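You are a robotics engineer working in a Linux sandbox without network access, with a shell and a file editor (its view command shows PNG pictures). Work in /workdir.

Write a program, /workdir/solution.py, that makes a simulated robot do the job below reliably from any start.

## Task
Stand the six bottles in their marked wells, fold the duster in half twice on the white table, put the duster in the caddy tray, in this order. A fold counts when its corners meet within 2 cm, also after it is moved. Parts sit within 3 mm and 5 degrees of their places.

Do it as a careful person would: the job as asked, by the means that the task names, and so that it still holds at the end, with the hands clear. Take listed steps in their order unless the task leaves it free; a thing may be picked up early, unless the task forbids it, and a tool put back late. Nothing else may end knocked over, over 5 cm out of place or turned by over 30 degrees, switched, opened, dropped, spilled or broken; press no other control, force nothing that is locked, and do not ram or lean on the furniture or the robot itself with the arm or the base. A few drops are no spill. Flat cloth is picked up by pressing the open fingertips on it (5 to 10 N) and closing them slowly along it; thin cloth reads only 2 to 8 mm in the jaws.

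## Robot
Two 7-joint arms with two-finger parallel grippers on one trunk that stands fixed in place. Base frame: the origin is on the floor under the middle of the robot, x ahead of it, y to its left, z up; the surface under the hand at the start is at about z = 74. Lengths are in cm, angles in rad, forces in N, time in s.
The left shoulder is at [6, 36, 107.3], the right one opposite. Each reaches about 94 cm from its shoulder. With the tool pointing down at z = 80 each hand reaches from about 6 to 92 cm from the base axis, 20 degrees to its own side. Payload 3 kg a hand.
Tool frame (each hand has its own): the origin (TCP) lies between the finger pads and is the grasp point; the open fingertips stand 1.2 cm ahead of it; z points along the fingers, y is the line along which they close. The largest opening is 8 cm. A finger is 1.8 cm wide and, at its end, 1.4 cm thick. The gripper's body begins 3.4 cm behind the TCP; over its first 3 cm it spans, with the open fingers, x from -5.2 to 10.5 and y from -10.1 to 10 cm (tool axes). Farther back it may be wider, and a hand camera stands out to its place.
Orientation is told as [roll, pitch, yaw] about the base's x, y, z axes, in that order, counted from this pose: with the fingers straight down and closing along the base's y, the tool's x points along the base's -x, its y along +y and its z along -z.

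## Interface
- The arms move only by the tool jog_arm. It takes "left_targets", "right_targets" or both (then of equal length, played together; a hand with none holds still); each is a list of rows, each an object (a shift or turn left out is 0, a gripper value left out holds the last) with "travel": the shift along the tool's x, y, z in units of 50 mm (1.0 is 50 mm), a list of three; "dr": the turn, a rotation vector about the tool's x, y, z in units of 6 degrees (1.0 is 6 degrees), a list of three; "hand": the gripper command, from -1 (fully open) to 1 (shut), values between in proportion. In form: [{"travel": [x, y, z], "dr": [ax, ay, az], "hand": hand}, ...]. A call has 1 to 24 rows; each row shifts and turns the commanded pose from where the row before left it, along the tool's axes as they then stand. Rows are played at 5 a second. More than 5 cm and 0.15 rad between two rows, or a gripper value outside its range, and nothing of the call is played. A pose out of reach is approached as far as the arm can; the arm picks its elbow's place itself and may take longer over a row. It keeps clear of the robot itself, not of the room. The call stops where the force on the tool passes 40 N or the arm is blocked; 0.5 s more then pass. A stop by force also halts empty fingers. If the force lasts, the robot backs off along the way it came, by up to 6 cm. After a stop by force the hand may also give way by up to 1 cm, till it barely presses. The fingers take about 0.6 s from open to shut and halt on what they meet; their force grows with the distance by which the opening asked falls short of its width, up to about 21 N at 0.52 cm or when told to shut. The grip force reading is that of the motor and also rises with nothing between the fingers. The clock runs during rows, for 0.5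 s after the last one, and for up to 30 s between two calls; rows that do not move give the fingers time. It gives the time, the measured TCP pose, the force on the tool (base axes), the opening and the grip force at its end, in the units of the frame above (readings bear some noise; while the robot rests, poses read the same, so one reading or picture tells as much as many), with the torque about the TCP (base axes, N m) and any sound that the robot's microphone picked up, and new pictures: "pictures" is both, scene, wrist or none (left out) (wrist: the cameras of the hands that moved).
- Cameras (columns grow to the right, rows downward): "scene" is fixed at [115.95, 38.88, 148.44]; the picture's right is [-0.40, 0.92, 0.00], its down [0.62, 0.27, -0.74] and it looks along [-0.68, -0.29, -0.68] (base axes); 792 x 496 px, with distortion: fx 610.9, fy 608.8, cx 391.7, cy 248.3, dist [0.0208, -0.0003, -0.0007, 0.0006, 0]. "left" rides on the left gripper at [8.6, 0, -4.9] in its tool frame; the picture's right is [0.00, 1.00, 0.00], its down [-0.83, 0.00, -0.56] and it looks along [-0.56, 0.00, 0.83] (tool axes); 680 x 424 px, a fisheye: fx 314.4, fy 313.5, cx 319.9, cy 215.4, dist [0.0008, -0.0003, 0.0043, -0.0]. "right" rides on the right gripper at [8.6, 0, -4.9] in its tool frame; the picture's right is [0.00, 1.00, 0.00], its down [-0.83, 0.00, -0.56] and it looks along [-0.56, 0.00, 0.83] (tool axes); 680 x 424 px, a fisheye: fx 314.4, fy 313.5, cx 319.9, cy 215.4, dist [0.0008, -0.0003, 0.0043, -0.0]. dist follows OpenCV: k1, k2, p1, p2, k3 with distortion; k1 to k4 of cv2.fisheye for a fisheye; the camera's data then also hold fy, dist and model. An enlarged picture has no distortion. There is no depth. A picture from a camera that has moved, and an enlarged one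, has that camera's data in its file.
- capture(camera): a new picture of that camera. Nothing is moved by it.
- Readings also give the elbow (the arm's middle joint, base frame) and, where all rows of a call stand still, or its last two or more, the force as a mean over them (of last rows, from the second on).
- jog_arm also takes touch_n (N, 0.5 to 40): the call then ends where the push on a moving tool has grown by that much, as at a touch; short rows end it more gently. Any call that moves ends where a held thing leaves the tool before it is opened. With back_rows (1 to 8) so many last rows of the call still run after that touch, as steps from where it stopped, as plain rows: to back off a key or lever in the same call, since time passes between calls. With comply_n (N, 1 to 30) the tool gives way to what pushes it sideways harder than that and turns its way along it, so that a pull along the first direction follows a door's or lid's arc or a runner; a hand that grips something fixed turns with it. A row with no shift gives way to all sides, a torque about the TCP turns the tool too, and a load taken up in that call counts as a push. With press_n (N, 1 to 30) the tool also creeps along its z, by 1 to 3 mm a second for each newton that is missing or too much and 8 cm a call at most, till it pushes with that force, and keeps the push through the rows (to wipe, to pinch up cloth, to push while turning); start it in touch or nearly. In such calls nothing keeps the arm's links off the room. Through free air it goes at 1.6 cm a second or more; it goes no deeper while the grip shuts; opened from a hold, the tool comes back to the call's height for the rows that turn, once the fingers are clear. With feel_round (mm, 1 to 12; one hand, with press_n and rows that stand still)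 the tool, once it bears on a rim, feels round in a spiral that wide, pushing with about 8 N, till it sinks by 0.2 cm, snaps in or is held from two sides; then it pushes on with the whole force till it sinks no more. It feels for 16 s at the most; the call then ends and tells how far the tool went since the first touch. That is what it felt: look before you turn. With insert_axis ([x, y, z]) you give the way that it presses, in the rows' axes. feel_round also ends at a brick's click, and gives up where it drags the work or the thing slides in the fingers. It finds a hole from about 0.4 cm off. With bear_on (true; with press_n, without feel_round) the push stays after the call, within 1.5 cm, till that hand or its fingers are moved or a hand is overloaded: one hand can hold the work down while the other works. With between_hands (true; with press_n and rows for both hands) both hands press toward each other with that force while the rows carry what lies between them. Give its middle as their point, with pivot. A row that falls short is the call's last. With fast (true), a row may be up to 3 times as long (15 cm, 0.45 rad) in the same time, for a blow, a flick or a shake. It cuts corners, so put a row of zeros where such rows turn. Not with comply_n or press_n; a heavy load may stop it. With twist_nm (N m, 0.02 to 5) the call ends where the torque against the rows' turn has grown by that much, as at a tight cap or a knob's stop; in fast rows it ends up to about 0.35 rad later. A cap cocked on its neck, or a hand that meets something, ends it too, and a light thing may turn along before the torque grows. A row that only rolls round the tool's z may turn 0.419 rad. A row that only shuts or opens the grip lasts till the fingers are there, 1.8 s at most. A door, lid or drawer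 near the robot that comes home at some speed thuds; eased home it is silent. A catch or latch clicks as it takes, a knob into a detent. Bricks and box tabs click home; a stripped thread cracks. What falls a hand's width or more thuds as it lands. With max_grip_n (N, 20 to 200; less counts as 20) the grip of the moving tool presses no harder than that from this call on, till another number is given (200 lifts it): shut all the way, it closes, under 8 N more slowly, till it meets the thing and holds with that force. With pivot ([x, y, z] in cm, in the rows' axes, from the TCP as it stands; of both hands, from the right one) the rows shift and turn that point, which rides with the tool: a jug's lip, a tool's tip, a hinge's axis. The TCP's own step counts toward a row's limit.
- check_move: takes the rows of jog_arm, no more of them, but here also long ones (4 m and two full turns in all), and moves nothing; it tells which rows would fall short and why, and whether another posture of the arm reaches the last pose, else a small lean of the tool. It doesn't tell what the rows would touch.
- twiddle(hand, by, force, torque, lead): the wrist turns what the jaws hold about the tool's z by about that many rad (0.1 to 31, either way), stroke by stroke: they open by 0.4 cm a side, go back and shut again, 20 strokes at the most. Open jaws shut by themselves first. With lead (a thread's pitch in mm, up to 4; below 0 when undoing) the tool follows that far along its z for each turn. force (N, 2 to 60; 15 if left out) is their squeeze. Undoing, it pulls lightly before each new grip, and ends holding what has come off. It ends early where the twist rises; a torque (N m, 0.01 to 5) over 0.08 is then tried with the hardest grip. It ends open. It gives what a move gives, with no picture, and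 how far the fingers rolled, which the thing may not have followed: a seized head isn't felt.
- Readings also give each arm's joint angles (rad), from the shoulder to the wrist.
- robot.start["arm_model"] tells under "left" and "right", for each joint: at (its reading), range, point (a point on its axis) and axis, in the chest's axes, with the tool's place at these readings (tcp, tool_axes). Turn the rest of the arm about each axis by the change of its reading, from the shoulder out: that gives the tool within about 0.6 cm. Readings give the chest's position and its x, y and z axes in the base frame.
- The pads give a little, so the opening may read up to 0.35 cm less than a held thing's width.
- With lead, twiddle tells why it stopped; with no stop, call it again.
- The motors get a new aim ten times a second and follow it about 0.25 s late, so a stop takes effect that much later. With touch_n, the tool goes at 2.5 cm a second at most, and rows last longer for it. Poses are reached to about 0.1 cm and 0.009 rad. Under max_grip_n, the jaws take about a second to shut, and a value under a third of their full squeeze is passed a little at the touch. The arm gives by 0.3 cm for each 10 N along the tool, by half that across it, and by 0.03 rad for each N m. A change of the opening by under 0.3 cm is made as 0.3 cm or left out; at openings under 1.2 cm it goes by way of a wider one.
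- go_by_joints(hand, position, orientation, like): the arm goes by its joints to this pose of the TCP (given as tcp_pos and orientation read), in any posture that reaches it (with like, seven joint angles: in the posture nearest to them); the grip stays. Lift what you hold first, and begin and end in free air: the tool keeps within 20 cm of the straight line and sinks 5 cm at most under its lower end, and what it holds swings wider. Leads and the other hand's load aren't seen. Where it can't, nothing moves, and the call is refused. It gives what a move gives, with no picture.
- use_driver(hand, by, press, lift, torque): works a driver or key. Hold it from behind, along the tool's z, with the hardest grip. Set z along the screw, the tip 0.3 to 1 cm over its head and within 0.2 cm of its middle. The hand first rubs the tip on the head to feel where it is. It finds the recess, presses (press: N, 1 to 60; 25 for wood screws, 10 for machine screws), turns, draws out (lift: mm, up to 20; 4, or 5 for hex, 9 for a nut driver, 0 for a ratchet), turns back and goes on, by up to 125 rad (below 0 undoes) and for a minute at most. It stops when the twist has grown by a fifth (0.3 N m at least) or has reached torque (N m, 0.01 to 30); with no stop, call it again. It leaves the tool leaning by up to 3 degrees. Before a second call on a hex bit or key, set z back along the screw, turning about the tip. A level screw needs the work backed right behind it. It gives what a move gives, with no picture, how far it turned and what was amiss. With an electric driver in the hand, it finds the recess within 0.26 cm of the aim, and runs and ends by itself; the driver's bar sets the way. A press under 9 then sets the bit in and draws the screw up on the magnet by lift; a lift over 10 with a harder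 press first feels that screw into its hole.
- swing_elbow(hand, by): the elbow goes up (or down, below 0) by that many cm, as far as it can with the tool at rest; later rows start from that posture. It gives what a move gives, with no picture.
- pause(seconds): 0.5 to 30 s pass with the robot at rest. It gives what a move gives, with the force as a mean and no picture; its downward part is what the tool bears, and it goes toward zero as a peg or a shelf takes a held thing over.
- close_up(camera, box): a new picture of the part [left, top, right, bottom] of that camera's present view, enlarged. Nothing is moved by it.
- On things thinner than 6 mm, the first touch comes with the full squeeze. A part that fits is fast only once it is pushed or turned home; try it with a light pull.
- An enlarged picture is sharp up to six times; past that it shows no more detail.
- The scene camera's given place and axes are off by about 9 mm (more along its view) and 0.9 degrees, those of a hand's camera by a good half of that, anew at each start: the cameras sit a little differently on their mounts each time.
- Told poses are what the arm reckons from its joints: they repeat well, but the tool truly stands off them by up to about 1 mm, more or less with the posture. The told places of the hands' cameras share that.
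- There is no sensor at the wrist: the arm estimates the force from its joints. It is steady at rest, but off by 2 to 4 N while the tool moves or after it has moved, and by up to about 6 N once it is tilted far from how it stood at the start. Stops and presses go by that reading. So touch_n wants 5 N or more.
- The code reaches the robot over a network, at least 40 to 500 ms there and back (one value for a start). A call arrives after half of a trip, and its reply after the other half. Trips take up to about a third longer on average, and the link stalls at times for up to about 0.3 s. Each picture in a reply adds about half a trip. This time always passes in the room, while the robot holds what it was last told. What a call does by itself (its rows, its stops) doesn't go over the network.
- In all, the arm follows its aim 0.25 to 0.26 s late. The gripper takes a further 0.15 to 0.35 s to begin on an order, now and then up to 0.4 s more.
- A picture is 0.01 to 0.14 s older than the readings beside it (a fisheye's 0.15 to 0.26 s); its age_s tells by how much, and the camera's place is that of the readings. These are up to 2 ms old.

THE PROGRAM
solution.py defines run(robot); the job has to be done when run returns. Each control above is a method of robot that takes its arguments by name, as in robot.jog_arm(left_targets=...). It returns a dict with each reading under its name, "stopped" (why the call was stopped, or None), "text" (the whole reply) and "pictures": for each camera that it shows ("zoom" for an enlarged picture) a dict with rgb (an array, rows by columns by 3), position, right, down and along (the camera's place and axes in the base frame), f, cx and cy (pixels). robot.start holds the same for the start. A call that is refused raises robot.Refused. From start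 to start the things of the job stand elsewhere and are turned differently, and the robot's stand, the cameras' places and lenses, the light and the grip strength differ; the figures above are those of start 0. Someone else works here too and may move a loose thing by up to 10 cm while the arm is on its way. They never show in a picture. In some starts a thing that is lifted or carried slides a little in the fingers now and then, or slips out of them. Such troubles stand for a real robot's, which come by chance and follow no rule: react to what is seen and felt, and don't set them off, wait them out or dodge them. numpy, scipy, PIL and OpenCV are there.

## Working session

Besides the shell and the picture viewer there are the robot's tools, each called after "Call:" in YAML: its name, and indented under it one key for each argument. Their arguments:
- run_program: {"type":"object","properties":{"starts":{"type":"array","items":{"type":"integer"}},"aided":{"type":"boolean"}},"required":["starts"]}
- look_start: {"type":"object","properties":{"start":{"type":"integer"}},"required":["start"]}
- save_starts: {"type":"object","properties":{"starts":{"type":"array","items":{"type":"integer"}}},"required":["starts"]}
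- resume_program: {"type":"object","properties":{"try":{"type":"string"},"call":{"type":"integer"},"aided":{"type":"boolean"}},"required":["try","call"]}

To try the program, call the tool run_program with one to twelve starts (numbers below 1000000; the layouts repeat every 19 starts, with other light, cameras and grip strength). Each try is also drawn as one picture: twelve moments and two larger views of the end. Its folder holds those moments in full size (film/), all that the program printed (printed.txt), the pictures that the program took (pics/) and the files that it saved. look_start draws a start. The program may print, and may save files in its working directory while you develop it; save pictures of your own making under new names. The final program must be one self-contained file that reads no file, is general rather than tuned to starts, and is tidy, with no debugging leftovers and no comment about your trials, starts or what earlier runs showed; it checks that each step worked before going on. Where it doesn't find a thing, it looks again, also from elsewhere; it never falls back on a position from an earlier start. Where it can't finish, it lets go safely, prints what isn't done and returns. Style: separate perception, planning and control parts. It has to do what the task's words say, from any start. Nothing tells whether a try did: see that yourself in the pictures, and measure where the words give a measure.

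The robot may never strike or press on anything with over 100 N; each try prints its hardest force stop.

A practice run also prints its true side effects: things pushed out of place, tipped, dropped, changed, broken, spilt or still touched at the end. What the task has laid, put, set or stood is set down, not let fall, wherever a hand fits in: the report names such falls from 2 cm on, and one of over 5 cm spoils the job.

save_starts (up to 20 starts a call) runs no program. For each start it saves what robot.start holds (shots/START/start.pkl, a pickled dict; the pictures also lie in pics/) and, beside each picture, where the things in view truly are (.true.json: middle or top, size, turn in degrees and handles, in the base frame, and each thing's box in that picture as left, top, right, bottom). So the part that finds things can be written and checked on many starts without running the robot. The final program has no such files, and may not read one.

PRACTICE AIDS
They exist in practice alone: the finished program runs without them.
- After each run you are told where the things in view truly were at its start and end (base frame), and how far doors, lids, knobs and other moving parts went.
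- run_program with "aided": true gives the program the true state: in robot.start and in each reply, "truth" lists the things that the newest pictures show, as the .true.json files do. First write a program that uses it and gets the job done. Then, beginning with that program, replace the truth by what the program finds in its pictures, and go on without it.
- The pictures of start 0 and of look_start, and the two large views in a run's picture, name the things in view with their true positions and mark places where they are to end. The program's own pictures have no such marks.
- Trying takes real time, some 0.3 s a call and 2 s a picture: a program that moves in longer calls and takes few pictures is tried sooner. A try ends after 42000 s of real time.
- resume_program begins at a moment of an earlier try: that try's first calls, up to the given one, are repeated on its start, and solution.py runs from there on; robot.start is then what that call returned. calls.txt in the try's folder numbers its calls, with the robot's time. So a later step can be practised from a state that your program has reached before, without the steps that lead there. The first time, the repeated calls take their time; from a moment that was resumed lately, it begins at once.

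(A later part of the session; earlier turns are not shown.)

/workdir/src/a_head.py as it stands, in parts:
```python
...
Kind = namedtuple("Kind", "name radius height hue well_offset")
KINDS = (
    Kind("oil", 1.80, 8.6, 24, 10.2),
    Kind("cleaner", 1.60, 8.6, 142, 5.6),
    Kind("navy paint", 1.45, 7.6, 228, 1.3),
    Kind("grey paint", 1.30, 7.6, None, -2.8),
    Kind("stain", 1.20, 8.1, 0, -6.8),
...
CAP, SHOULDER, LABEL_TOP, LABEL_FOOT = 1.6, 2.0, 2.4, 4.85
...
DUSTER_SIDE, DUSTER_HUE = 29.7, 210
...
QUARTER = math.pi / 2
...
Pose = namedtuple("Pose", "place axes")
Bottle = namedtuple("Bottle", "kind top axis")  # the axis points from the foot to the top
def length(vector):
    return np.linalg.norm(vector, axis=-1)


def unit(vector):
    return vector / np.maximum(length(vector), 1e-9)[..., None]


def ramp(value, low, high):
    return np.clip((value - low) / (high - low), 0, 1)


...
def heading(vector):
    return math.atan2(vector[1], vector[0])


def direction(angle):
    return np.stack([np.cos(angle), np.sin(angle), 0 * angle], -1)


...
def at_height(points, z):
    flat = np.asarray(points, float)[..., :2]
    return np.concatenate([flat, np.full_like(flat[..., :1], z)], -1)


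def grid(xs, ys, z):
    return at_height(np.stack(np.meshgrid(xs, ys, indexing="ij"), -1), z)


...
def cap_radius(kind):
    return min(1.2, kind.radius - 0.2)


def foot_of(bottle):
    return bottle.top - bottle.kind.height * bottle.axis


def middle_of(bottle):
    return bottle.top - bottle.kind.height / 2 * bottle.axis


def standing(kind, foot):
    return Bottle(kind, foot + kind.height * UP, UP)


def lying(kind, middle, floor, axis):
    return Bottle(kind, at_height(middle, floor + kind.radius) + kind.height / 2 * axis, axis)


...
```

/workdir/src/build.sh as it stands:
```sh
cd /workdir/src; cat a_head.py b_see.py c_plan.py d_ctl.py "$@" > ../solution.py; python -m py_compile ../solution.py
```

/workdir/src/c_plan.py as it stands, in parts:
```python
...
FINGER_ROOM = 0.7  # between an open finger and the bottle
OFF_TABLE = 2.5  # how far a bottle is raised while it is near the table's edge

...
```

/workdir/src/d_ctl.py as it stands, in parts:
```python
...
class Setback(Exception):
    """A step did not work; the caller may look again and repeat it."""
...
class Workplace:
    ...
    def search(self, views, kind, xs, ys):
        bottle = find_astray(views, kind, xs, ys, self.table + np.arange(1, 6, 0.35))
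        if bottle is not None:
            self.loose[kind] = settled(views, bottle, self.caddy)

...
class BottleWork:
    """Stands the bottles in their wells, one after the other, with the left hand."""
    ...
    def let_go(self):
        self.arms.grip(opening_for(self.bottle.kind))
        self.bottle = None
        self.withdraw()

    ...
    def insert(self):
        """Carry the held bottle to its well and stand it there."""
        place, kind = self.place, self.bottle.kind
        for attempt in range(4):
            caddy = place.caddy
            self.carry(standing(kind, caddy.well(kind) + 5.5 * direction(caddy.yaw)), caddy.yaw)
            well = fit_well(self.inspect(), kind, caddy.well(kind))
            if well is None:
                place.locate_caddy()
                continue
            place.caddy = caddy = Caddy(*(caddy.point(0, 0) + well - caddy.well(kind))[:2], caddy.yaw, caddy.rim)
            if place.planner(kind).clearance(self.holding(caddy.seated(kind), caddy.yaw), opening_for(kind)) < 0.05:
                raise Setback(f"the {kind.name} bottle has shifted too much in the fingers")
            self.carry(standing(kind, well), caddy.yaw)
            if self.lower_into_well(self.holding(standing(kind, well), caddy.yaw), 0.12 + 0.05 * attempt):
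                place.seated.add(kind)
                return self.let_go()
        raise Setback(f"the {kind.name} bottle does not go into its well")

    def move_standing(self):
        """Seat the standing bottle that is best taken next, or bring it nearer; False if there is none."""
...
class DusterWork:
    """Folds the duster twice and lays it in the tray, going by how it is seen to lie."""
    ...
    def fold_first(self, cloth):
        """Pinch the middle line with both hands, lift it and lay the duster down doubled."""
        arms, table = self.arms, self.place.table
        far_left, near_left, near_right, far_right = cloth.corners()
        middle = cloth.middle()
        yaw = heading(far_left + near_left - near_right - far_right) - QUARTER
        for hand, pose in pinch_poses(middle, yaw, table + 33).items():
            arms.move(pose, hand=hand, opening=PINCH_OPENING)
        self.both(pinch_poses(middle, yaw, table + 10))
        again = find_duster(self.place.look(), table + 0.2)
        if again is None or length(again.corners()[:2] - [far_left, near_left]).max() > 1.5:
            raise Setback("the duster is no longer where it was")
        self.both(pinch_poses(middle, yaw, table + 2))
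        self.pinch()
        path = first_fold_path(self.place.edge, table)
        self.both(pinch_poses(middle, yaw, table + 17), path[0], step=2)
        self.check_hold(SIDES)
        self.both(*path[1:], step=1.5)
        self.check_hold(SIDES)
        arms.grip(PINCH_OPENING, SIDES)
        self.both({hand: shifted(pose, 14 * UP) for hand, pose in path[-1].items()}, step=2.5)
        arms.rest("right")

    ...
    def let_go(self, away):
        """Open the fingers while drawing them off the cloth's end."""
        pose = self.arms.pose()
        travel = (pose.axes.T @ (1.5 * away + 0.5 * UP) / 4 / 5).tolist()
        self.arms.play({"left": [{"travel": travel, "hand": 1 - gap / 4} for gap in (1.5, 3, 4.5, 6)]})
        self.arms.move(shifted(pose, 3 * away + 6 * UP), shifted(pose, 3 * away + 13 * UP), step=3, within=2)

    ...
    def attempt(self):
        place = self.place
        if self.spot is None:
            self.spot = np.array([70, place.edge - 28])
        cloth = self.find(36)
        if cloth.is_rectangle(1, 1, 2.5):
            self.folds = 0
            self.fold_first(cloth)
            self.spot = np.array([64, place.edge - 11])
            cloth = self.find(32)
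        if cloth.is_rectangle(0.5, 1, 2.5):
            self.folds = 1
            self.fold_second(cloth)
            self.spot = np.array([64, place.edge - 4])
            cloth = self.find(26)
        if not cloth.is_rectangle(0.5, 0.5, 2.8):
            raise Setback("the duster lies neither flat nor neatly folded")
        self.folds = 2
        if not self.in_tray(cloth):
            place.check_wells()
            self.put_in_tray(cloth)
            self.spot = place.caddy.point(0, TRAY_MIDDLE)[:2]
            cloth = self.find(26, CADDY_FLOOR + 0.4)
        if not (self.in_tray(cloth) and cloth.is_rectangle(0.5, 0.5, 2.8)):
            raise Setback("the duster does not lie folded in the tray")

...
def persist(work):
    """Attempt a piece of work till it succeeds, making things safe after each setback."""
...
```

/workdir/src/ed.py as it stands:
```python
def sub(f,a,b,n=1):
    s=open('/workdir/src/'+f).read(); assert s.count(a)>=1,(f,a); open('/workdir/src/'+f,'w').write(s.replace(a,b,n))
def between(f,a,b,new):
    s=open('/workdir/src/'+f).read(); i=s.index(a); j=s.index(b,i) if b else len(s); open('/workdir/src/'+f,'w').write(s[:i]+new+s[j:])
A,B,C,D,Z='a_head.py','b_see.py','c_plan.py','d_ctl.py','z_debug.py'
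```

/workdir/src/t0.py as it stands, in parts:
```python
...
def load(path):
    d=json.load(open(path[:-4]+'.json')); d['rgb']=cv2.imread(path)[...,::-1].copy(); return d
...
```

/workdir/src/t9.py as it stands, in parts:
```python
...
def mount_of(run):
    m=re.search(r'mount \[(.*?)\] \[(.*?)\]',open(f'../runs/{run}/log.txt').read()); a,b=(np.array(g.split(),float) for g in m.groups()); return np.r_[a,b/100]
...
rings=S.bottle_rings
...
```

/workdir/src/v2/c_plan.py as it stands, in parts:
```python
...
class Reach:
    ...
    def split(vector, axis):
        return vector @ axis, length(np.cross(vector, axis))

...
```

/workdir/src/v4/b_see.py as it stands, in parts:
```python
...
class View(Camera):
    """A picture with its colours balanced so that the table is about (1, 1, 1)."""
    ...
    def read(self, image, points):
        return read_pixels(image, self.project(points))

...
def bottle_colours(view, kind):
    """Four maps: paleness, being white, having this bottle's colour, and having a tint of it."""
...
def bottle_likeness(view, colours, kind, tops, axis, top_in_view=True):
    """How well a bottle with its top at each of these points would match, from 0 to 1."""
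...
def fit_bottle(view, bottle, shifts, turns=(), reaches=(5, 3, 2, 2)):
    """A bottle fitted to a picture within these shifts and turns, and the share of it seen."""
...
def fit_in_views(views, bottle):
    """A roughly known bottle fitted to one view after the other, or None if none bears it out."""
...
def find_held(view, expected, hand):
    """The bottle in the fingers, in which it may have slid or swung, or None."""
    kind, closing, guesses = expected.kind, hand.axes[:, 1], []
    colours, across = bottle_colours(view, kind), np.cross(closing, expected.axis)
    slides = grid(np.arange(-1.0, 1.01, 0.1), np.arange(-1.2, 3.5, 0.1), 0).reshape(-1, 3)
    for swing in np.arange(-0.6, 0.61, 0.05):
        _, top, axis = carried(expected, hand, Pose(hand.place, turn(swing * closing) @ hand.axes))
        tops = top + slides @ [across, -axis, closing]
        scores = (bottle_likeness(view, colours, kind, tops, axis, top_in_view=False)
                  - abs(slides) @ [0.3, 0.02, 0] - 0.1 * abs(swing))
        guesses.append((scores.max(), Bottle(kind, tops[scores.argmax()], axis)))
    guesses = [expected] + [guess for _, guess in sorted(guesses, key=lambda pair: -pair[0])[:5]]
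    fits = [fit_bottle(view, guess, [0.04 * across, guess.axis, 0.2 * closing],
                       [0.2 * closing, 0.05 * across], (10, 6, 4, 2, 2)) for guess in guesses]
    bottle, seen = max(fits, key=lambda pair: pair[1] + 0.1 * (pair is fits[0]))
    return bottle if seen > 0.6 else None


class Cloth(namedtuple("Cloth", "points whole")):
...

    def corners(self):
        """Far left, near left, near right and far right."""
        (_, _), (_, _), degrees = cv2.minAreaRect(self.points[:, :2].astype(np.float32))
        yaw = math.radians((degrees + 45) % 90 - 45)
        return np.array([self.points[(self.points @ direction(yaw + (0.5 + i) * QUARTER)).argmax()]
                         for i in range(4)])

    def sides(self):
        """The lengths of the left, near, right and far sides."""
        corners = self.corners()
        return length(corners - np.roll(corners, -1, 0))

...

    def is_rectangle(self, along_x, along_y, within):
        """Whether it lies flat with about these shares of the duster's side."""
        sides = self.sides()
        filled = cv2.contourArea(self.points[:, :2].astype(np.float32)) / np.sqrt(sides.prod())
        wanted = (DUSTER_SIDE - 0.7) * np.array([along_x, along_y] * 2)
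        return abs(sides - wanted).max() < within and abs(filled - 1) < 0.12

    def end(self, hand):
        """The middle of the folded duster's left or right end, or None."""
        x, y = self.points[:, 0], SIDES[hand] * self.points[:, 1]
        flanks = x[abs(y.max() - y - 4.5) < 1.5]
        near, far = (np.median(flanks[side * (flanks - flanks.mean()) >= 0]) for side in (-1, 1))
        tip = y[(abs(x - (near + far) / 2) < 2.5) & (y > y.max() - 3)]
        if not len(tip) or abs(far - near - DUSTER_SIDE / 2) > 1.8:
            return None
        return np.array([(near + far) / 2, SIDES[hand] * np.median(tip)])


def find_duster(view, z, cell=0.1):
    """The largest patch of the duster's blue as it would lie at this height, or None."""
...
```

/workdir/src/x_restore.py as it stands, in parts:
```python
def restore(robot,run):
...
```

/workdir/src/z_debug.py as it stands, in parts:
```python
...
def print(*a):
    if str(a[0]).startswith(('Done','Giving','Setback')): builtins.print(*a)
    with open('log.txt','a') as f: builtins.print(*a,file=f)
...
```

```bash
cd /workdir/src; cat > t21.py <<'E'
from t9 import *
import pickle
cases=pickle.load(open('../tmp/held.pkl','rb'))
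def sil(view,bottle,foot=True,label=True,body=False):
    P,D,B=rings(view,bottle); kind,top,axis=bottle
    front=view.place-top; front=front-(front@axis)*axis; a=math.acos(kind.radius/length(front)); front=unit(front); side=np.cross(axis,front)
    ang=np.linspace(-1.15,1.15,21)[:,None]; out=np.cos(ang)*front+np.sin(ang)*side
    P,D,B=[P],[D],[B]
    if foot: P.append(foot_of(bottle)+kind.radius*out); D.append(np.cross(axis,out)); B.append(-axis+0*out)
    for use,d,sg in ((label,np.linspace(LABEL_TOP+0.7,LABEL_FOOT-0.1,10)[:,None],-1),(body,np.linspace(LABEL_FOOT+0.3,kind.height-0.2,10)[:,None],1)):
        for s in (1,-1):
            if use:
                o=math.cos(a)*front+s*math.sin(a)*side+0*d
                P.append(top-d*axis+kind.radius*o); D.append(axis+0*d); B.append(sg*o)
    return np.vstack(P),np.vstack(D),np.vstack(B)
variants={'now':None,'free':(rings,0.4),'lab':(lambda v,b:sil(v,b,False),0.4),'lab+body':(lambda v,b:sil(v,b,False,True,True),0.4),'all':(lambda v,b:sil(v,b,True,True,True),0.4)}
res={n:[] for n in variants}
for run,f,m,k,top,axis,hp,ha,true,tilt,gap in cases:
    k=Kind(*k); e=Bottle(k,top,axis); h=Pose(hp,ha); v=View(load(f),m); S.bottle_rings=rings
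    b0=find_held(v,e,h); slid=length(b0.top-e.top)>0.3; line=f'{run} {f[-12:-9]} {k.name[:5]}'
    closing=ha[:,1]; across=np.cross(closing,axis)
    for n,var in variants.items():
        b,s=b0,0
        if var:
            S.bottle_rings=var[0]; b,s=fit_bottle(v,b0,[var[1]*across,b0.axis,0.2*closing],[0.2*closing,0.05*across],(6,4,3,2,2))
        res[n].append(np.r_[middle_of(b)-true,math.degrees(math.acos(b.axis[2])),slid]); line+=f' | {n} {(middle_of(b)-true)[[0,2]]} {math.degrees(math.acos(b.axis[2])):.0f}'
    if slid: print(line,'true tilt',tilt)
for n,r in res.items():
    r=np.array(r); r=r[r[:,4]==0]; print(n,r.mean(0)[:4],r.std(0)[:4],abs(r).max(0)[:4])
E
python t21.py
```

```text
043_start24 096 clean | now [ 0.19 -0.12] 2 | free [ 0.25394511 -0.21852052] 2 | lab [ 0.22179851 -0.17396651] 2 | lab+body [ 0.23148456 -0.18601852] 2 | all [ 0.24279685 -0.21608825] 2 true tilt 1
043_start28 057 grey  | now [-0.65  0.8 ] 8 | free [-0.26025626  0.359629  ] 5 | lab [-0.24034976  0.33661666] 5 | lab+body [-0.23968282  0.33584386] 5 | all [-0.25927612  0.36848642] 5 true tilt 3
043_start3804 153 grey  | now [ 0.05 -0.02] 1 | free [-0.04518425  0.11631578] 0 | lab [-0.14397852  0.25443567] 1 | lab+body [-0.14051915  0.24951628] 1 | all [-0.11022614  0.19081673] 1 true tilt 0
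043_start9513 208 clean | now [-0.16  0.17] 2 | free [-0.14166866  0.14253366] 2 | lab [-0.16048489  0.17070068] 2 | lab+body [-0.15932222  0.16956057] 2 | all [-0.16016544  0.1721265 ] 2 true tilt 1
041_start24 236 grey  | now [0.07 0.03] 0 | free [0.05900499 0.04949639] 1 | lab [-0.05546457  0.24217968] 1 | lab+body [-0.0539998   0.24007977] 1 | all [-0.05951012  0.24937641] 1 true tilt 1
now [ 0.0428169  -0.00352113  0.00859155  0.43870695] [0.06504999 0.05723927 0.05415928 0.22444656] [0.14       0.13       0.13       1.16267922]
free [ 0.0164948  -0.00302513  0.04021816  0.64622314] [0.09031519 0.05745263 0.06872876 0.40247155] [0.21644475 0.12757337 0.21395249 1.93492591]
lab [ 0.03182293 -0.0028358   0.02259286  0.6470394 ] [0.10084773 0.05822184 0.08021226 0.39842615] [0.24352399 0.12673137 0.19214473 2.06671007]
lab+body [ 0.03295692 -0.00675783  0.02203267  0.6531738 ] [0.10087856 0.05885585 0.07976534 0.39623121] [0.24128983 0.12786919 0.19464958 2.06202281]
all [ 0.00633384 -0.00648385  0.08209295  1.27008769] [0.10894252 0.05937379 0.08058476 0.71056609] [0.26860949 0.12823978 0.30195713 2.86541293]
```

```bash
cd /workdir/src; cat > t22.py <<'E'
from t9 import *
run='043_start28'; m=mount_of(run); k=KINDS[3]
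for ns in (('093','095','097','100','103','105'),('195','197','199','201','204','206'),('225','227','229','232','234','236')):
    views=[View(load(f'../runs/{run}/pics/{n}_left.png'),m) for n in ns]
    b=lying(k,np.array([26.5,25.1,0]),74.0,direction(math.radians(-43)))
    b=fit_in_views(views[:1]+views[3:4],b) or b; print(middle_of(b),b.axis)
    xs,ys,zs=np.arange(18,102,.3),np.arange(-17,30,.3),74.02+np.arange(1,6,.35)
    region=np.vstack([grid(xs,ys,z) for z in zs]); colours=[bottle_colours(v,k) for v in views]
    votes=0
    for view,maps in zip(views,colours):
        body = maps[..., 2] * ramp(maps[..., 0], 0.75, 0.55)
        flank = region + k.radius * unit(at_height(view.place - region, 0))
        votes += np.nan_to_num(np.fmax(view.read(body, region), view.read(body, flank)))
    votes=votes.ravel(); P=region.reshape(-1,3); d=length(P-(b.top-5.65*b.axis)); near=d<0.35
    print(ns,'votes near',votes[near].round(2),'8000th',np.sort(votes)[-8000].round(2),'rank',(votes>votes[near].max()).sum())
    print(' like',[bottle_likeness(v,c,k,b.top[None],b.axis,False).round(2) for v,c in zip(views,colours)])
    print(' body',[v.read(c,(b.top-5.65*b.axis)[None,None])[0,0].round(2) for v,c in zip(views,colours)])
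E
python t22.py
```

```text
[26.38269658 25.06844072 75.29284142] [ 0.73438438 -0.67862993  0.01187428]
('093', '095', '097', '100', '103', '105') votes near [1.91 2.   1.51 1.74 2.   1.32 2.  ] 8000th 3.54 rank 78868
 like [array([1.]), array([1.]), array([0.]), array([1.]), array([0.]), array([1.])]
 body [array([0.75, 1.  , 1.  , 1.  ], dtype=float32), array([0.87, 1.  , 1.  , 1.  ], dtype=float32), array([nan, nan, nan, nan], dtype=float32), array([0.81, 1.  , 1.  , 1.  ], dtype=float32), array([nan, nan, nan, nan], dtype=float32), array([1.22, 1.  , 1.  , 1.  ], dtype=float32)]
[26.41698509 25.06323638 75.26556026] [ 0.73540027 -0.67758044  0.00843799]
('195', '197', '199', '201', '204', '206') votes near [1.89 2.   1.68 2.   1.76 2.   1.44 2.  ] 8000th 3.75 rank 76802
 like [array([1.]), array([1.]), array([0.]), array([1.]), array([0.]), array([1.])]
 body [array([0.76, 1.  , 1.  , 1.  ], dtype=float32), array([0.85, 1.  , 1.  , 1.  ], dtype=float32), array([nan, nan, nan, nan], dtype=float32), array([0.81, 1.  , 1.  , 1.  ], dtype=float32), array([nan, nan, nan, nan], dtype=float32), array([1.22, 1.  , 1.  , 1.  ], dtype=float32)]
[26.52366832 25.02081359 75.16521415] [ 0.73704379 -0.67584441  0.00088747]
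('225', '227', '229', '232', '234', '236') votes near [2.02 1.73 2.43 2.27 1.63 2.53] 8000th 3.82 rank 55912
 like [array([1.]), array([1.]), array([0.]), array([1.]), array([0.]), array([0.98])]
 body [array([0.69, 1.  , 1.  , 1.  ], dtype=float32), array([0.76, 1.  , 1.  , 1.  ], dtype=float32), array([nan, nan, nan, nan], dtype=float32), array([0.71, 1.  , 1.  , 1.  ], dtype=float32), array([nan, nan, nan, nan], dtype=float32), array([1.2, 1. , 1. , 1. ], dtype=float32)]
```

```bash
cd /workdir/src; grep -n "examined\|rescue" ../runs/0[34]*/log.txt | grep -v None | grep examined | cut -c1-170 | head -60
```

```text
../runs/039_start22/log.txt:65:[259] examined navy paint [29.34 27.91 75.45] [-1.    0.09  0.  ] err [-0.16 -0.19 -0.05] tilt 90
../runs/039_start22/log.txt:73:[303] examined navy paint [68.34 24.62 75.45] [-0.07  1.    0.  ] err [-0.06 -0.18 -0.05] tilt 90
../runs/039_start22/log.txt:90:[402] examined oil [48.54 28.15 75.8 ] [-0.84  0.54  0.  ] err [-0.06 -0.15  0.  ] tilt 90
../runs/039_start22/log.txt:101:[480] examined oil [48.76 27.92 75.8 ] [-0.78  0.62  0.  ] err [-0.14 -0.08  0.  ] tilt 90
../runs/039_start24/log.txt:10:[56] examined navy paint [42.26 33.37 77.86] [0. 0. 1.] err [ 0.06 -0.03  0.06] tilt 0
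../runs/039_start24/log.txt:12:[75] examined navy paint [42.26 33.38 77.86] [0. 0. 1.] err [ 0.06 -0.02  0.06] tilt 0
../runs/039_start24/log.txt:25:[138] examined navy paint [42.26 33.35 77.86] [0. 0. 1.] err [ 0.06 -0.05  0.06] tilt 0
../runs/039_start24/log.txt:27:[157] examined navy paint [42.26 33.35 77.86] [0. 0. 1.] err [ 0.06 -0.05  0.06] tilt 0
../runs/039_start24/log.txt:29:[177] examined navy paint [42.27 33.35 77.86] [0. 0. 1.] err [ 0.07 -0.05  0.06] tilt 0
../runs/039_start24/log.txt:31:[197] examined navy paint [42.27 33.37 77.86] [0. 0. 1.] err [ 0.07 -0.03  0.06] tilt 0
../runs/039_start24/log.txt:33:[216] examined navy paint [42.26 33.37 77.86] [0. 0. 1.] err [ 0.06 -0.03  0.06] tilt 0
../runs/039_start24/log.txt:35:[236] examined navy paint [42.27 33.35 77.86] [0. 0. 1.] err [ 0.07 -0.05  0.06] tilt 0
../runs/039_start24/log.txt:37:[255] examined navy paint [42.27 33.36 77.86] [0. 0. 1.] err [ 0.07 -0.04  0.06] tilt 0
../runs/039_start24/log.txt:39:[275] examined navy paint [42.25 33.35 77.86] [0. 0. 1.] err [ 0.05 -0.05  0.06] tilt 0
../runs/039_start24/log.txt:41:[294] examined navy paint [42.26 33.36 77.86] [0. 0. 1.] err [ 0.06 -0.04  0.06] tilt 0
../runs/039_start24/log.txt:43:[313] examined navy paint [42.26 33.35 77.86] [0. 0. 1.] err [ 0.06 -0.05  0.06] tilt 0
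../runs/039_start26/log.txt:28:[138] examined navy paint [41.09 15.92 75.37] [-0.86  0.51  0.  ] err [-0.11  0.02 -0.13] tilt 90
../runs/039_start26/log.txt:34:[195] examined navy paint [77.89 16.83 77.72] [0. 0. 1.] err [-0.01  0.13 -0.08] tilt 0
../runs/039_start26/log.txt:58:[327] examined cleaner [64.34 14.   75.52] [-0.69 -0.73  0.  ] err [ 0.04  0.   -0.08] tilt 90
../runs/039_start26/log.txt:65:[370] examined cleaner [74.06 15.05 75.52] [ 0.02 -1.    0.  ] err [ 0.06  0.15 -0.08] tilt 90
../runs/039_start30/log.txt:51:[308] examined oil [63.17 14.11 75.82] [0.98 0.21 0.  ] err [ 0.17 -0.09  0.02] tilt 90
../runs/039_start30/log.txt:75:[456] examined glue [ 47.75 -16.57  75.67] [-0.93 -0.36  0.  ] err [ 0.25 -0.17 -0.03] tilt 90
../runs/039_start30/log.txt:79:[502] examined glue [ 41.81 -14.22  75.67] [-0.99 -0.13  0.  ] err [ 0.21 -0.22 -0.03] tilt 90
../runs/039_start30/log.txt:89:[574] examined glue [ 41.79 -14.16  75.67] [-0.99 -0.13  0.  ] err [ 0.19 -0.16 -0.03] tilt 90
../runs/039_start30/log.txt:93:[621] examined glue [ 36.56 -10.99  75.67] [-1.    0.09  0.  ] err [ 0.16 -0.09 -0.03] tilt 90
../runs/039_start30/log.txt:104:[707] examined glue [ 36.59 -11.01  75.67] [-1.    0.08  0.  ] err [ 0.19 -0.01 -0.03] tilt 90
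../runs/039_start30/log.txt:108:[757] examined glue [32.43 -6.   75.67] [-0.96  0.27  0.  ] err [ 0.13 -0.1  -0.03] tilt 90
../runs/039_start30/log.txt:118:[834] examined glue [32.51 -6.16 75.67] [-0.96  0.27  0.  ] err [ 0.11 -0.26 -0.03] tilt 90
../runs/039_start30/log.txt:122:[871] examined glue [30.04  0.69 75.67] [-0.92  0.4   0.  ] err [ 0.14 -0.11 -0.03] tilt 90
../runs/039_start35/log.txt:35:[198] examined grey paint [69.73  9.13 75.27] [-0.15 -0.99  0.  ] err [ 0.03  0.03 -0.13] tilt 88
../runs/039_start35/log.txt:42:[246] examined oil [77.23 12.48 75.77] [ 0.87 -0.49  0.  ] err [ 0.03  0.08 -0.03] tilt 90
../runs/039_start35/log.txt:49:[288] examined oil [77.92 15.13 75.77] [ 0.01 -1.    0.  ] err [ 0.02  0.03 -0.03] tilt 90
../runs/039_start35/log.txt:74:[444] examined oil [82.5  19.85 75.77] [0.86 0.51 0.  ] err [ 0.    0.05 -0.03] tilt 90
../runs/039_start35/log.txt:81:[490] examined oil [68.19 15.26 75.77] [0. 1. 0.] err [ 0.09  0.16 -0.03] tilt 90
../runs/040_start30/log.txt:5:[500] examined glue [ 47.74 -16.59  75.67] [-0.94 -0.35  0.  ] err [ 0.24 -0.19 -0.03] tilt 90
../runs/040_start30/log.txt:11:[542] examined glue [ 46.68 -13.93  75.67] [-0.93 -0.35  0.  ] err [ 0.18 -0.13 -0.03] tilt 90
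../runs/040_start30/log.txt:15:[565] examined glue [ 46.69 -13.94  75.67] [-0.94 -0.35  0.  ] err [ 0.19 -0.14 -0.03] tilt 90
../runs/040_start30/log.txt:22:[615] examined glue [68.03  9.84 75.07] [ 0.02 -1.    0.  ] err [ 0.23 -0.06 -0.03] tilt 90
../runs/041_start24/log.txt:42:[187] examined oil [64.21 35.42 75.84] [-0.16  0.99  0.  ] err [ 0.11 -0.08  0.04] tilt 90
../runs/043_start19003/log.txt:54:[322] examined grey paint [74.2  19.4  75.26] [0.84 0.54 0.  ] err [-0.1   0.1  -0.14] tilt 91
../runs/043_start9513/log.txt:39:[194] examined oil [55.33  7.81 77.43] [-0.9   0.    0.45] err [-0.07  0.11  0.03] tilt 63
```

```bash
cd /workdir/src; cat > t22.py <<'E'
from t9 import *
import json
def old(view,maps): return maps[..., 2] * ramp(maps[..., 0], 0.75, 0.55)
def local(size,close,lo=0.1,hi=0.3):
    def f(view,maps):
        pale=cv2.morphologyEx(maps[...,0],cv2.MORPH_CLOSE,np.ones((close,close)))
        white=cv2.dilate(maps[...,0]*maps[...,1],np.ones((size,size)))
        return maps[...,2]*ramp(1-pale/np.maximum(white,0.3),lo,hi)
    return f
def rank(views,k,b,f,y0,norm):
    xs,ys,zs=np.arange(18,102,.3),np.arange(y0-17,y0+30,.3),74.02+np.arange(1,6,.35)
    region=np.vstack([grid(xs,ys,z) for z in zs]); V=[]
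    for view in views:
        body=f(view,bottle_colours(view,k)).astype(np.float32)
        flank = region + k.radius * unit(at_height(view.place - region, 0))
        V.append(np.fmax(view.read(body, region), view.read(body, flank)))
    V=np.array(V); votes=np.nansum(V,0)
    if norm: votes=votes/(np.isfinite(V).sum(0)+1)
    votes=votes.ravel(); P=region.reshape(-1,3); near=length(P-(b.top-5.65*b.axis))<0.35
    return int((votes>=votes[near].max()).sum())
cases=[]
run='043_start28'; m=mount_of(run); k=KINDS[3]
for ns in (('093','095','097','100','103','105'),('195','197','199','201','204','206'),('225','227','229','232','234','236')):
    cases.append((run,[View(load(f'../runs/{run}/pics/{n}_left.png'),m) for n in ns],k,lying(k,np.array([26.4,25.06,0]),74.0,direction(math.radians(-42.7))),0))
for run in ('043_start24','043_start35','043_start31','043_start2034','043_start3804'):
    m=mount_of(run); text=open(f'../runs/{run}/log.txt').read(); y0=round(float(re.search(r'survey edge (\S+)',text).group(1))-28)
    views=[View(load(f),m) for f in sorted(glob.glob(f'../runs/{run}/pics/*left.png'))[6:9]]
    for k in (KINDS[3],KINDS[2]):
        p=np.array(re.search(r'    '+k.name+r' \[(.*?)\]',text).group(1).split(),float); cases.append((run,views,k,standing(k,at_height(p,74.02)),y0))
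for run,views,k,b,y0 in cases:
    print(run,k.name[:4],[rank(views,k,b,f,y0,n) for f,n in ((old,0),(local(31,5),0),(local(31,5),1),(local(45,5),1),(local(21,5),1),(local(31,7,.1,.25),1))],flush=True)
E
python t22.py
```

```text
043_start28 grey [78869, 37916, 6646, 11306, 3797, 10041]
043_start28 grey [105387, 37075, 7738, 12274, 3958, 11848]
043_start28 grey [41236, 35692, 7527, 12274, 4186, 11288]
043_start24 grey [5954, 18119, 18119, 29804, 11240, 22728]
043_start24 navy [85, 88, 88, 88, 88, 85]
043_start35 grey [12896, 25443, 25443, 37709, 15915, 32765]
043_start35 navy [34, 36, 36, 36, 36, 36]
043_start31 grey [17789, 28229, 28229, 38559, 18977, 35875]
043_start31 navy [8, 8, 8, 8, 8, 8]
043_start2034 grey [8289, 22034, 22034, 37751, 13542, 32149]
043_start2034 navy [53, 55, 55, 55, 55, 55]
043_start3804 grey [6137, 20462, 20462, 35747, 12225, 27316]
043_start3804 navy [412, 423, 423, 423, 422, 410]
```

```bash
cd /workdir/src; python - <<'E'
s=open('t22.py').read()
s=s[:s.index('for run,views,k,b,y0 in cases')]
s+='''
def notblack(f): return lambda v,m: f(v,m)*ramp(m[...,0],0.15,0.25)
def bright(size,close):
    def f(view,maps):
        pale=cv2.morphologyEx(maps[...,0],cv2.MORPH_CLOSE,np.ones((close,close)))
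        white=cv2.dilate(maps[...,0]*maps[...,1],np.ones((size,size)))
        return maps[...,2]*ramp(1-pale/np.maximum(white,0.3),.1,.3)*ramp(white,.6,.9)
    return f
for run,views,k,b,y0 in cases:
    if k.hue is None: print(run,k.name[:4],[rank(views,k,b,f,y0,n) for f,n in ((local(15,5),1),(local(21,3),1),(local(21,5,.2,.45),1),(bright(21,5),1),(notblack(local(21,5)),1),(notblack(bright(21,5)),1))],flush=True)
'''
open('t23.py','w').write(s)
E
python t23.py
```

```text
043_start28 grey [1946, 4466, 363, 2604, 2227, 1851]
043_start28 grey [1923, 4629, 821, 2605, 2291, 2019]
043_start28 grey [2179, 4956, 573, 2828, 2597, 2251]
043_start24 grey [6313, 12255, 6604, 8620, 3151, 2393]
043_start35 grey [8355, 17610, 6736, 6052, 4683, 3089]
043_start31 grey [11421, 20264, 10093, 4354, 4932, 2095]
043_start2034 grey [8248, 14719, 6088, 7084, 3322, 2395]
043_start3804 grey [6840, 13186, 5998, 9875, 3231, 2933]
```

```bash
cd /workdir/src; mkdir -p v5; cp a_head.py b_see.py c_plan.py d_ctl.py v5/; cp ../solution.py /workdir/tmp/old_solution.py; python - <<'E'
from ed import *
between(B,'def find_astray(','    axes = np.vstack([math.cos(rise)','''def body_votes(view, colours, kind, points):
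    """How far each point shows a patch of the bottle's colour next to white; NaN if out of view."""
    pale = cv2.morphologyEx(view.pale, cv2.MORPH_CLOSE, np.ones((5, 5)))
    white = cv2.dilate(colours[..., 0] * colours[..., 1], np.ones((21, 21)))
    body = (colours[..., 2] * ramp(view.value, 0.15, 0.25) * ramp(white, 0.6, 0.9)
            * ramp(1 - pale / np.maximum(white, 0.3), 0.1, 0.3))
    flank = points + kind.radius * unit(at_height(view.place - points, 0))
    return np.fmax(view.read(body, points), view.read(body, flank))


def find_astray(views, kind, xs, ys, zs):
    """The bottle of this kind in any attitude, by views from several places, or None."""
    region = np.vstack([grid(xs, ys, z) for z in zs])
    colours = [bottle_colours(view, kind) for view in views]
    votes = [body_votes(view, maps, kind, region) for view, maps in zip(views, colours)]
    votes = np.nansum(votes, 0) / (np.isfinite(votes).sum(0) + 1)
    bodies, depth = region.reshape(-1, 3)[np.argsort(-votes.ravel())[:10000]], LABEL_FOOT + 0.6
''')
E
sh build.sh; cat > t24.py <<'E'
from t9 import *
import json,time,importlib.util
sp=importlib.util.spec_from_file_location('old','/workdir/tmp/old_solution.py'); O=importlib.util.module_from_spec(sp); sp.loader.exec_module(O)
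num=lambda s:np.array(s.split(),float)
for run in ('039_start22','039_start26','039_start30','039_start35','041_start24','043_start19003','043_start9513','039_start24'):
    m=mount_of(run); text=open(f'../runs/{run}/log.txt').read(); fs=sorted(glob.glob(f'../runs/{run}/pics/*left.png')); P=np.array([json.load(open(f[:-4]+'.json'))['position'] for f in fs])
    trip=[i for i in range(len(fs)-2) if abs(P[i+1,0]-P[i,0]-18)<2 and abs(P[i+1,1]-P[i,1])<1.5 and abs(P[i,2]-96)<2.5 and abs(P[i+2,1]-P[i,1]+8)<2]
    ex=re.findall(r'examined (.*?) \[(.*?)\] \[(.*?)\]',text)
    if run=='039_start24': ex=ex[:2]
    for name,mid,ax in ex:
        k=[k for k in KINDS if k.name==name][0]; mid=num(mid); 
        c=[i for i in trip if abs(P[i+2,1]-mid[1])<7]
        if not c: continue
        i=c[0]; trip=[j for j in trip if j>i]
        views=[View(load(f),m) for f in fs[i:i+3]]; span=np.arange(-13,13,.3); out=f'{run} {fs[i][-12:-9]} {name[:5]} {mid}'
        for M in (O,S):
            t=time.time(); b=M.find_astray(views,k,mid[0]+span,mid[1]+span,74+np.arange(1,6,.35)); out+=f' | {b and (round(float(length(middle_of(b)-mid)),2),round(float(length(b.axis-num(ax))),2))} {time.time()-t:.0f}s'
        print(out,flush=True)
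E
python t24.py
```

```text
039_start22 148 navy  [29.34 27.91 75.45] | (0.12, 0.03) 5s | (0.13, 0.03) 6s
039_start22 171 navy  [68.34 24.62 75.45] | (0.07, 0.01) 5s | (0.08, 0.01) 6s
039_start22 227 oil [48.54 28.15 75.8 ] | (0.02, 0.01) 6s | (0.02, 0.01) 8s
039_start22 262 oil [48.76 27.92 75.8 ] | (0.05, 0.01) 6s | (0.04, 0.01) 8s
039_start26 082 navy  [41.09 15.92 75.37] | (0.1, 0.01) 5s | (0.1, 0.01) 6s
039_start26 110 navy  [77.89 16.83 77.72] | (0.05, 0.0) 5s | (0.04, 0.0) 6s
039_start26 182 clean [64.34 14.   75.52] | (0.16, 0.01) 5s | (0.15, 0.01) 6s
039_start26 205 clean [74.06 15.05 75.52] | (0.13, 0.03) 5s | (0.11, 0.03) 6s
039_start30 154 oil [63.17 14.11 75.82] | (0.08, 0.02) 6s | (0.08, 0.02) 7s
039_start30 226 glue [ 47.75 -16.57  75.67] | (0.05, 0.0) 7s | (0.06, 0.0) 10s
039_start30 241 glue [ 41.81 -14.22  75.67] | (0.13, 0.01) 8s | (0.13, 0.01) 9s
039_start30 271 glue [ 41.79 -14.16  75.67] | (0.13, 0.02) 7s | (0.12, 0.02) 9s
039_start30 286 glue [ 36.56 -10.99  75.67] | (0.11, 0.01) 6s | (0.12, 0.01) 10s
039_start30 318 glue [ 36.59 -11.01  75.67] | (0.11, 0.02) 8s | (0.11, 0.02) 9s
039_start30 334 glue [32.43 -6.   75.67] | (0.14, 0.03) 8s | (0.14, 0.03) 9s
039_start30 363 glue [32.51 -6.16 75.67] | (0.25, 0.02) 9s | (0.23, 0.02) 10s
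039_start30 376 glue [30.04  0.69 75.67] | (0.09, 0.04) 8s | (0.09, 0.04) 10s
039_start35 100 grey  [69.73  9.13 75.27] | (0.08, 0.03) 8s | (0.07, 0.03) 9s
039_start35 124 oil [77.23 12.48 75.77] | (0.06, 0.01) 6s | (0.2, 0.02) 6s
039_start35 147 oil [77.92 15.13 75.77] | (0.05, 0.01) 6s | (0.07, 0.01) 6s
039_start35 231 oil [82.5  19.85 75.77] | (0.05, 0.0) 6s | (0.11, 0.01) 7s
039_start35 253 oil [68.19 15.26 75.77] | (0.08, 0.01) 5s | (0.08, 0.01) 6s
041_start24 118 oil [64.21 35.42 75.84] | (0.09, 0.02) 6s | (0.08, 0.02) 7s
043_start19003 178 grey  [74.2  19.4  75.26] | (0.11, 0.02) 6s | (0.11, 0.02) 8s
043_start9513 122 oil [55.33  7.81 77.43] | (0.0, 0.01) 5s | (0.01, 0.01) 6s
039_start24 029 navy  [42.26 33.37 77.86] | (0.04, 0.0) 4s | (0.04, 0.0) 5s
039_start24 040 navy  [42.26 33.38 77.86] | (0.04, 0.0) 4s | (0.04, 0.0) 5s
```

```bash
cd /workdir/src; python - <<'E'
from ed import *
sub(C,'OFF_TABLE = 2.5  # how far a bottle is raised while it is near the table\'s edge','OFF_TABLE = 3.5  # how far a bottle is raised near the table\'s edge: it must not drag if it slides')
sub(B,'''    fits = [fit_bottle(view, guess, [0.04 * across, guess.axis, 0.2 * closing],
                       [0.2 * closing, 0.05 * across], (10, 6, 4, 2, 2)) for guess in guesses]
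    bottle, seen = max(fits, key=lambda pair: pair[1] + 0.1 * (pair is fits[0]))
''','''
    def fitted(guess, sideways):
        return fit_bottle(view, guess, [sideways * across, guess.axis, 0.2 * closing],
                          [0.2 * closing, 0.05 * across], (10, 6, 4, 2, 2))

    fits = [fitted(guess, 0.04) for guess in guesses]
    bottle, seen = max(fits, key=lambda pair: pair[1] + 0.1 * (pair is fits[0]))
    if length(bottle.top - expected.top) > 1:
        bottle, seen = fitted(fitted(bottle, 0.4)[0], 0.4)
''')
between(B,'    def corners(self):','    def sides(self):','''    def box(self):
        """The middle, yaw and size of the smallest rectangle round it."""
        middle, size, degrees = cv2.minAreaRect(self.points[:, :2].astype(np.float32))
        return np.array(middle), math.radians((degrees + 45) % 90 - 45), np.array(size)

    def corners(self):
        """Far left, near left, near right and far right."""
        outward = direction(self.box()[1] + (0.5 + np.arange(4)) * QUARTER)
        return self.points[(self.points @ outward.T).argmax(0)]

    def area(self):
        return cv2.contourArea(self.points[:, :2].astype(np.float32))

''')
between(B,'    def is_rectangle(','    def end(self','''    def is_spread(self):
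        """Whether it lies unfolded; a corner that is tucked under will drop out when it is lifted."""
        size = self.box()[2]
        return size.min() > DUSTER_SIDE - 4 and self.area() > 0.8 * size.prod()

    def is_folded(self, along_x, along_y):
        """Whether it is a rectangle with about these shares of the duster's side."""
        sides = self.sides()
        wanted = (DUSTER_SIDE - 0.7) * np.array([along_x, along_y] * 2)
        return abs(sides - wanted).max() < 2.8 and abs(self.area() / np.sqrt(sides.prod()) - 1) < 0.12

''')
sub(D,'''        far_left, near_left, near_right, far_right = cloth.corners()
        middle = cloth.middle()
        yaw = heading(far_left + near_left - near_right - far_right) - QUARTER
''','''        middle, yaw, _ = cloth.box()
''')
sub(D,'length(again.corners()[:2] - [far_left, near_left]).max() > 1.5','length(again.corners() - cloth.corners())[:2].min() > 1.2')
sub(D,'cloth.is_rectangle(1, 1, 2.5)','cloth.is_spread()')
sub(D,'cloth.is_rectangle(0.5, 1, 2.5)','cloth.is_folded(0.5, 1)')
sub(D,'cloth.is_rectangle(0.5, 0.5, 2.8)','cloth.is_folded(0.5, 0.5)',2)
sub(D,'''                return self.let_go()
        raise Setback(f"the {kind.name} bottle does not''','''                return self.let_go()
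            if self.arms.gap() < kind.radius + cap_radius(kind) - 0.1:
                raise Setback(f"the {kind.name} bottle has slid down to its cap")
        raise Setback(f"the {kind.name} bottle does not''')
E
sh build.sh; cat x_restore.py x5.py x6.py; sed -n 55,75p ../runs/043_start28/calls.txt; grep -n " 34[0-9]\.\| 35[0-9]\." ../runs/043_start9513/calls.txt;  grep -n " 32[0-9]\.\| 33[0-9]\." ../runs/043_start28/calls.txt
python - <<'E'
from t9 import *
import json
run='043_start28'; m=mount_of(run); k=KINDS[3]
for ns in (('093','095','097','100','103','105'),('195','197','199','201','204','206'),('225','227','229','232','234','236')):
    views=[View(load(f'../runs/{run}/pics/{n}_left.png'),m) for n in ns]
    b=find_astray(views,k,np.arange(18,102,.3),np.arange(-17,30,.3),74.02+np.arange(1,6,.35)); print(b and (middle_of(b),b.axis))
for run in sorted(glob.glob('../runs/043*')):
    run=run.split('/')[-1]; m=mount_of(run); t=open(f'../runs/{run}/log.txt').read(); c=re.search(r'cloth .*\n +true (\[\[.*?\]\])',t)
    if not c: continue
    c=np.array(json.loads(c.group(1)))
    for f in sorted(glob.glob(f'../runs/{run}/pics/*left.png'))[20:]:
        p=json.load(open(f[:-4]+'.json'))
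        if abs(p['position'][2]-110)<1.5 and p['position'][0]>50:
            cl=find_duster(View(load(f),m),74.2); mid,yaw,size=cl.box(); d=c[0]+c[1]-c[2]-c[3]; k=cl.corners(); e=k[0]+k[1]-k[2]-k[3]
            print(run,(mid-c.mean(0)[:2]).round(2),(cl.middle()-c.mean(0))[:2].round(2),round(yaw-heading(d)+QUARTER,3),round(heading(e)-heading(d),3),size.round(1),cl.is_spread()); break
E
```

```text
def restore(robot,run):
    import re
    txt=open(f'/workdir/runs/{run}/log.txt').read()
    m=re.search(r'mount \[(.*?)\] \[(.*?)\] \[(.*?)\]',txt); a,b,c=(np.array(g.split(),float) for g in m.groups())
    arms=Arms(robot); place=Workplace(arms)
    place.mount=np.r_[a,b/100]; place.caddy=Caddy(*c); place.table=c[3]-3
    place.edge=float(re.findall(r'survey edge (\S+)',txt)[-1])
    return arms,place
def _run(robot):
    arms,place=restore(robot,'039_start30'); place.seated=set(KINDS[:5])
    work=BottleWork(arms,place)
    try: persist(work); print('Done')
    except Setback as s: print('Giving up',s)
def _run(robot):
    arms,place=restore(robot,'041_start3804'); place.seated=set(KINDS)
    d=DusterWork(arms,place); table,edge=place.table,place.edge; x=63.95
    arms.rest()
    arms.travel(fingertips_at(x, edge + 8, table + 14, 0.8), table + 14, opening=7)
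    print('joints',arms.state['left_joint angles'])
    for l in (1.3,1.45,1.57,1.75,1.9): print(l,arms.can_follow([fingertips_at(x,edge+6,table+.1,l),fingertips_at(x,edge+.45,table+.1,l)]))
    arms.move(fingertips_at(x, edge + 6, table + 0.1, 1.57)); arms.picture()
    print('joints',arms.state['left_joint angles'])
    arms.move(fingertips_at(x, edge+.45, table + 0.1, 1.57), step=1.5); arms.picture()
    for g in (4.5,3,1.8,0):
        arms.grip(g); arms.picture(); print(arms.gap(),_true_cloth())
55 114.1 s jog_arm
56 116.5 s jog_arm
57 117.9 s jog_arm
58 119.7 s jog_arm
59 121.5 s jog_arm
60 122.7 s jog_arm
61 124.1 s jog_arm
62 126.5 s jog_arm
63 128.9 s jog_arm
64 130.2 s jog_arm
65 132.0 s jog_arm
66 133.4 s jog_arm
67 134.8 s jog_arm
68 136.4 s jog_arm
69 138.4 s jog_arm
70 141.6 s jog_arm
71 143.0 s jog_arm
72 145.0 s jog_arm
73 146.4 s jog_arm
74 148.2 s jog_arm
75 149.6 s jog_arm
178:178 341.1 s jog_arm
179:179 344.3 s jog_arm
180:180 345.5 s jog_arm
181:181 349.0 s jog_arm
182:182 350.2 s jog_arm
183:183 351.6 s jog_arm
184:184 352.4 s jog_arm
185:185 355.0 s jog_arm
186:186 357.4 s jog_arm
187:187 358.6 s jog_arm
188:188 359.6 s jog_arm
151:151 320.9 s jog_arm
152:152 322.3 s jog_arm
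153:153 325.7 s jog_arm
154:154 327.1 s jog_arm
155:155 328.5 s jog_arm
156:156 329.9 s jog_arm
157:157 333.1 s jog_arm
158:158 336.3 s jog_arm
159:159 337.7 s jog_arm
160:160 339.7 s jog_arm
(array([26.43688108, 25.22606185, 75.36729161]), array([ 0.7313299 , -0.68197631,  0.00805569]))
(array([26.47807339, 25.20300827, 75.37951571]), array([ 0.73277707, -0.68044975,  0.00509032]))
(array([26.53043748, 25.13624318, 75.37590201]), array([ 0.73345384, -0.67968057,  0.00893241]))
043_start13315 [-0.04  0.19] [-0.12  0.03] 0.003 0.007 [29.8 29.9] True
043_start19003 [-0.06  0.35] [-0.1   0.19] 0.002 0.002 [29.7 29.8] True
043_start2034 [0.03 0.27] [-0.12  0.09] -0.004 0.001 [29.8 29.6] True
043_start24 [0.23 0.75] [-0.05  0.24] -0.017 -0.0 [29.8 29.4] True
043_start31 [-0.07  0.15] [-0.1  -0.04] 0.002 0.004 [29.6 29.8] True
043_start35 [0.03 0.26] [-0.05  0.09] -0.001 0.002 [29.9 29.8] True
043_start37 [0.02 0.09] [-0.02 -0.08] -0.003 -0.002 [29.7 29.9] True
043_start38005 [0.03 0.11] [-0.07 -0.09] -0.002 -0.002 [29.8 29.6] True
043_start3804 [0.06 0.13] [ 0.   -0.07] -0.004 0.001 [29.7 29.8] True
043_start57011 [0.04 0.14] [-0.1  -0.03] -0.002 -0.002 [29.9 29.7] True
043_start9513 [-0.25  1.95] [-0.5   0.85] 0.041 0.046 [29.6 29.8] True
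```

```bash
cd /workdir/src; cat > x7.py <<'E'
def _run(robot):
    first=robot.start['time_s']<340
    arms,place=restore(robot,'043_start28' if first else '043_start9513')
    place.seated=set(KINDS)-({KINDS[3]} if first else set())
    try:
        if first: persist(BottleWork(arms,place))
        else: persist(DusterWork(arms,place))
        print('Done')
    except Setback as s: print('Giving up',s)
E
sh build.sh z_debug.py x_restore.py x7.py
```

```text
(no output)
```

Call:
resume_program:
  try: "043_start28"
  call: 157
  aided: true

```text
start 28: the program ran to its end; ended at 672 s after 110 calls; force stops 0; side effects: care grey on the floor; picture: runs/044_start28/film.png
truly, at the start (base frame, cm): wood oil bottle middle [68.9, 19.7, 78.3], turned 131.0 degrees; door cleaner bottle middle [57.7, 18.7, 78.3], turned 81.0 degrees; navy paint bottle middle [34.9, 24.3, 77.8], turned 104.0 degrees; grey paint bottle middle [83.5, 20.8, 77.8], turned 9.0 degrees; cherry stain bottle middle [75.0, 22.4, 78.0], turned 157.0 degrees; wood glue bottle middle [52.5, 24.0, 78.3], turned -169.0 degrees; duster middle [69.3, -2.3, 74.1], its own corners [[83.7, 12.6, 74.1], [54.4, 12.1, 74.2], [54.7, -17.7, 74.1], [84.5, -17.0, 74.2]], 100% lying open; white table top [84.0, -6.0, 74.0], turned -180.0 degrees; caddy tray top [39.5, 0.9, 74.6], turned -180.0 degrees; leaflet middle [53.1, -27.9, 87.3], turned -176.0 degrees; care caddy middle [39.5, 3.3, 75.5], turned -180.0 degrees; paint sample block middle [95.7, -4.5, 74.9], turned -87.0 degrees
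truly, at the end (base frame, cm): wood oil bottle middle [49.5, 13.8, 78.9], turned 131.0 degrees; door cleaner bottle middle [44.8, 13.8, 78.9], turned 79.0 degrees; navy paint bottle middle [40.6, 13.8, 78.4], turned 101.0 degrees; grey paint bottle middle [-24.1, 28.5, 1.4], turned 50.0 degrees; cherry stain bottle middle [32.5, 13.8, 78.6], turned 157.0 degrees; wood glue bottle middle [28.6, 13.8, 78.9], turned -169.0 degrees; duster middle [69.3, -2.4, 74.1], its own corners [[83.6, 12.3, 74.1], [54.5, 12.1, 74.2], [54.7, -17.7, 74.1], [84.5, -17.0, 74.2]], 100% lying open; white table top [84.0, -6.0, 74.0], turned -180.0 degrees; caddy tray top [39.4, 0.9, 74.6], turned -180.0 degrees; leaflet middle [53.1, -27.9, 87.3], turned -176.0 degrees; care caddy middle [39.4, 3.3, 75.5], turned -180.0 degrees
truly, parts that move: brown mailer right inner wall turns from 90 (shut) to 0 (open) degrees: 0 at the start, 0 to 0 on the way, 0 at the end; brown mailer right wall top turns from 90 (shut) to 0 (open) degrees: 0 at the start, 0 to 0 on the way, 0 at the end; brown mailer right front ear turns from 90 (shut) to 0 (open) degrees: -0 at the start, -0 to -0 on the way, -0 at the end; brown mailer right outer wall turns from 90 (shut) to 0 (open) degrees: -0 at the start, -0 to -0 on the way, -0 at the end; brown mailer right back ear turns from 90 (shut) to 0 (open) degrees: 0 at the start, 0 to 0 on the way, 0 at the end
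Setback: the hand lost what it held
Setback: the grey paint bottle was not found
Setback: the grey paint bottle was not found
Setback: the grey paint bottle was not found
Setback: the grey paint bottle was not found
Giving up the grey paint bottle was not found
```

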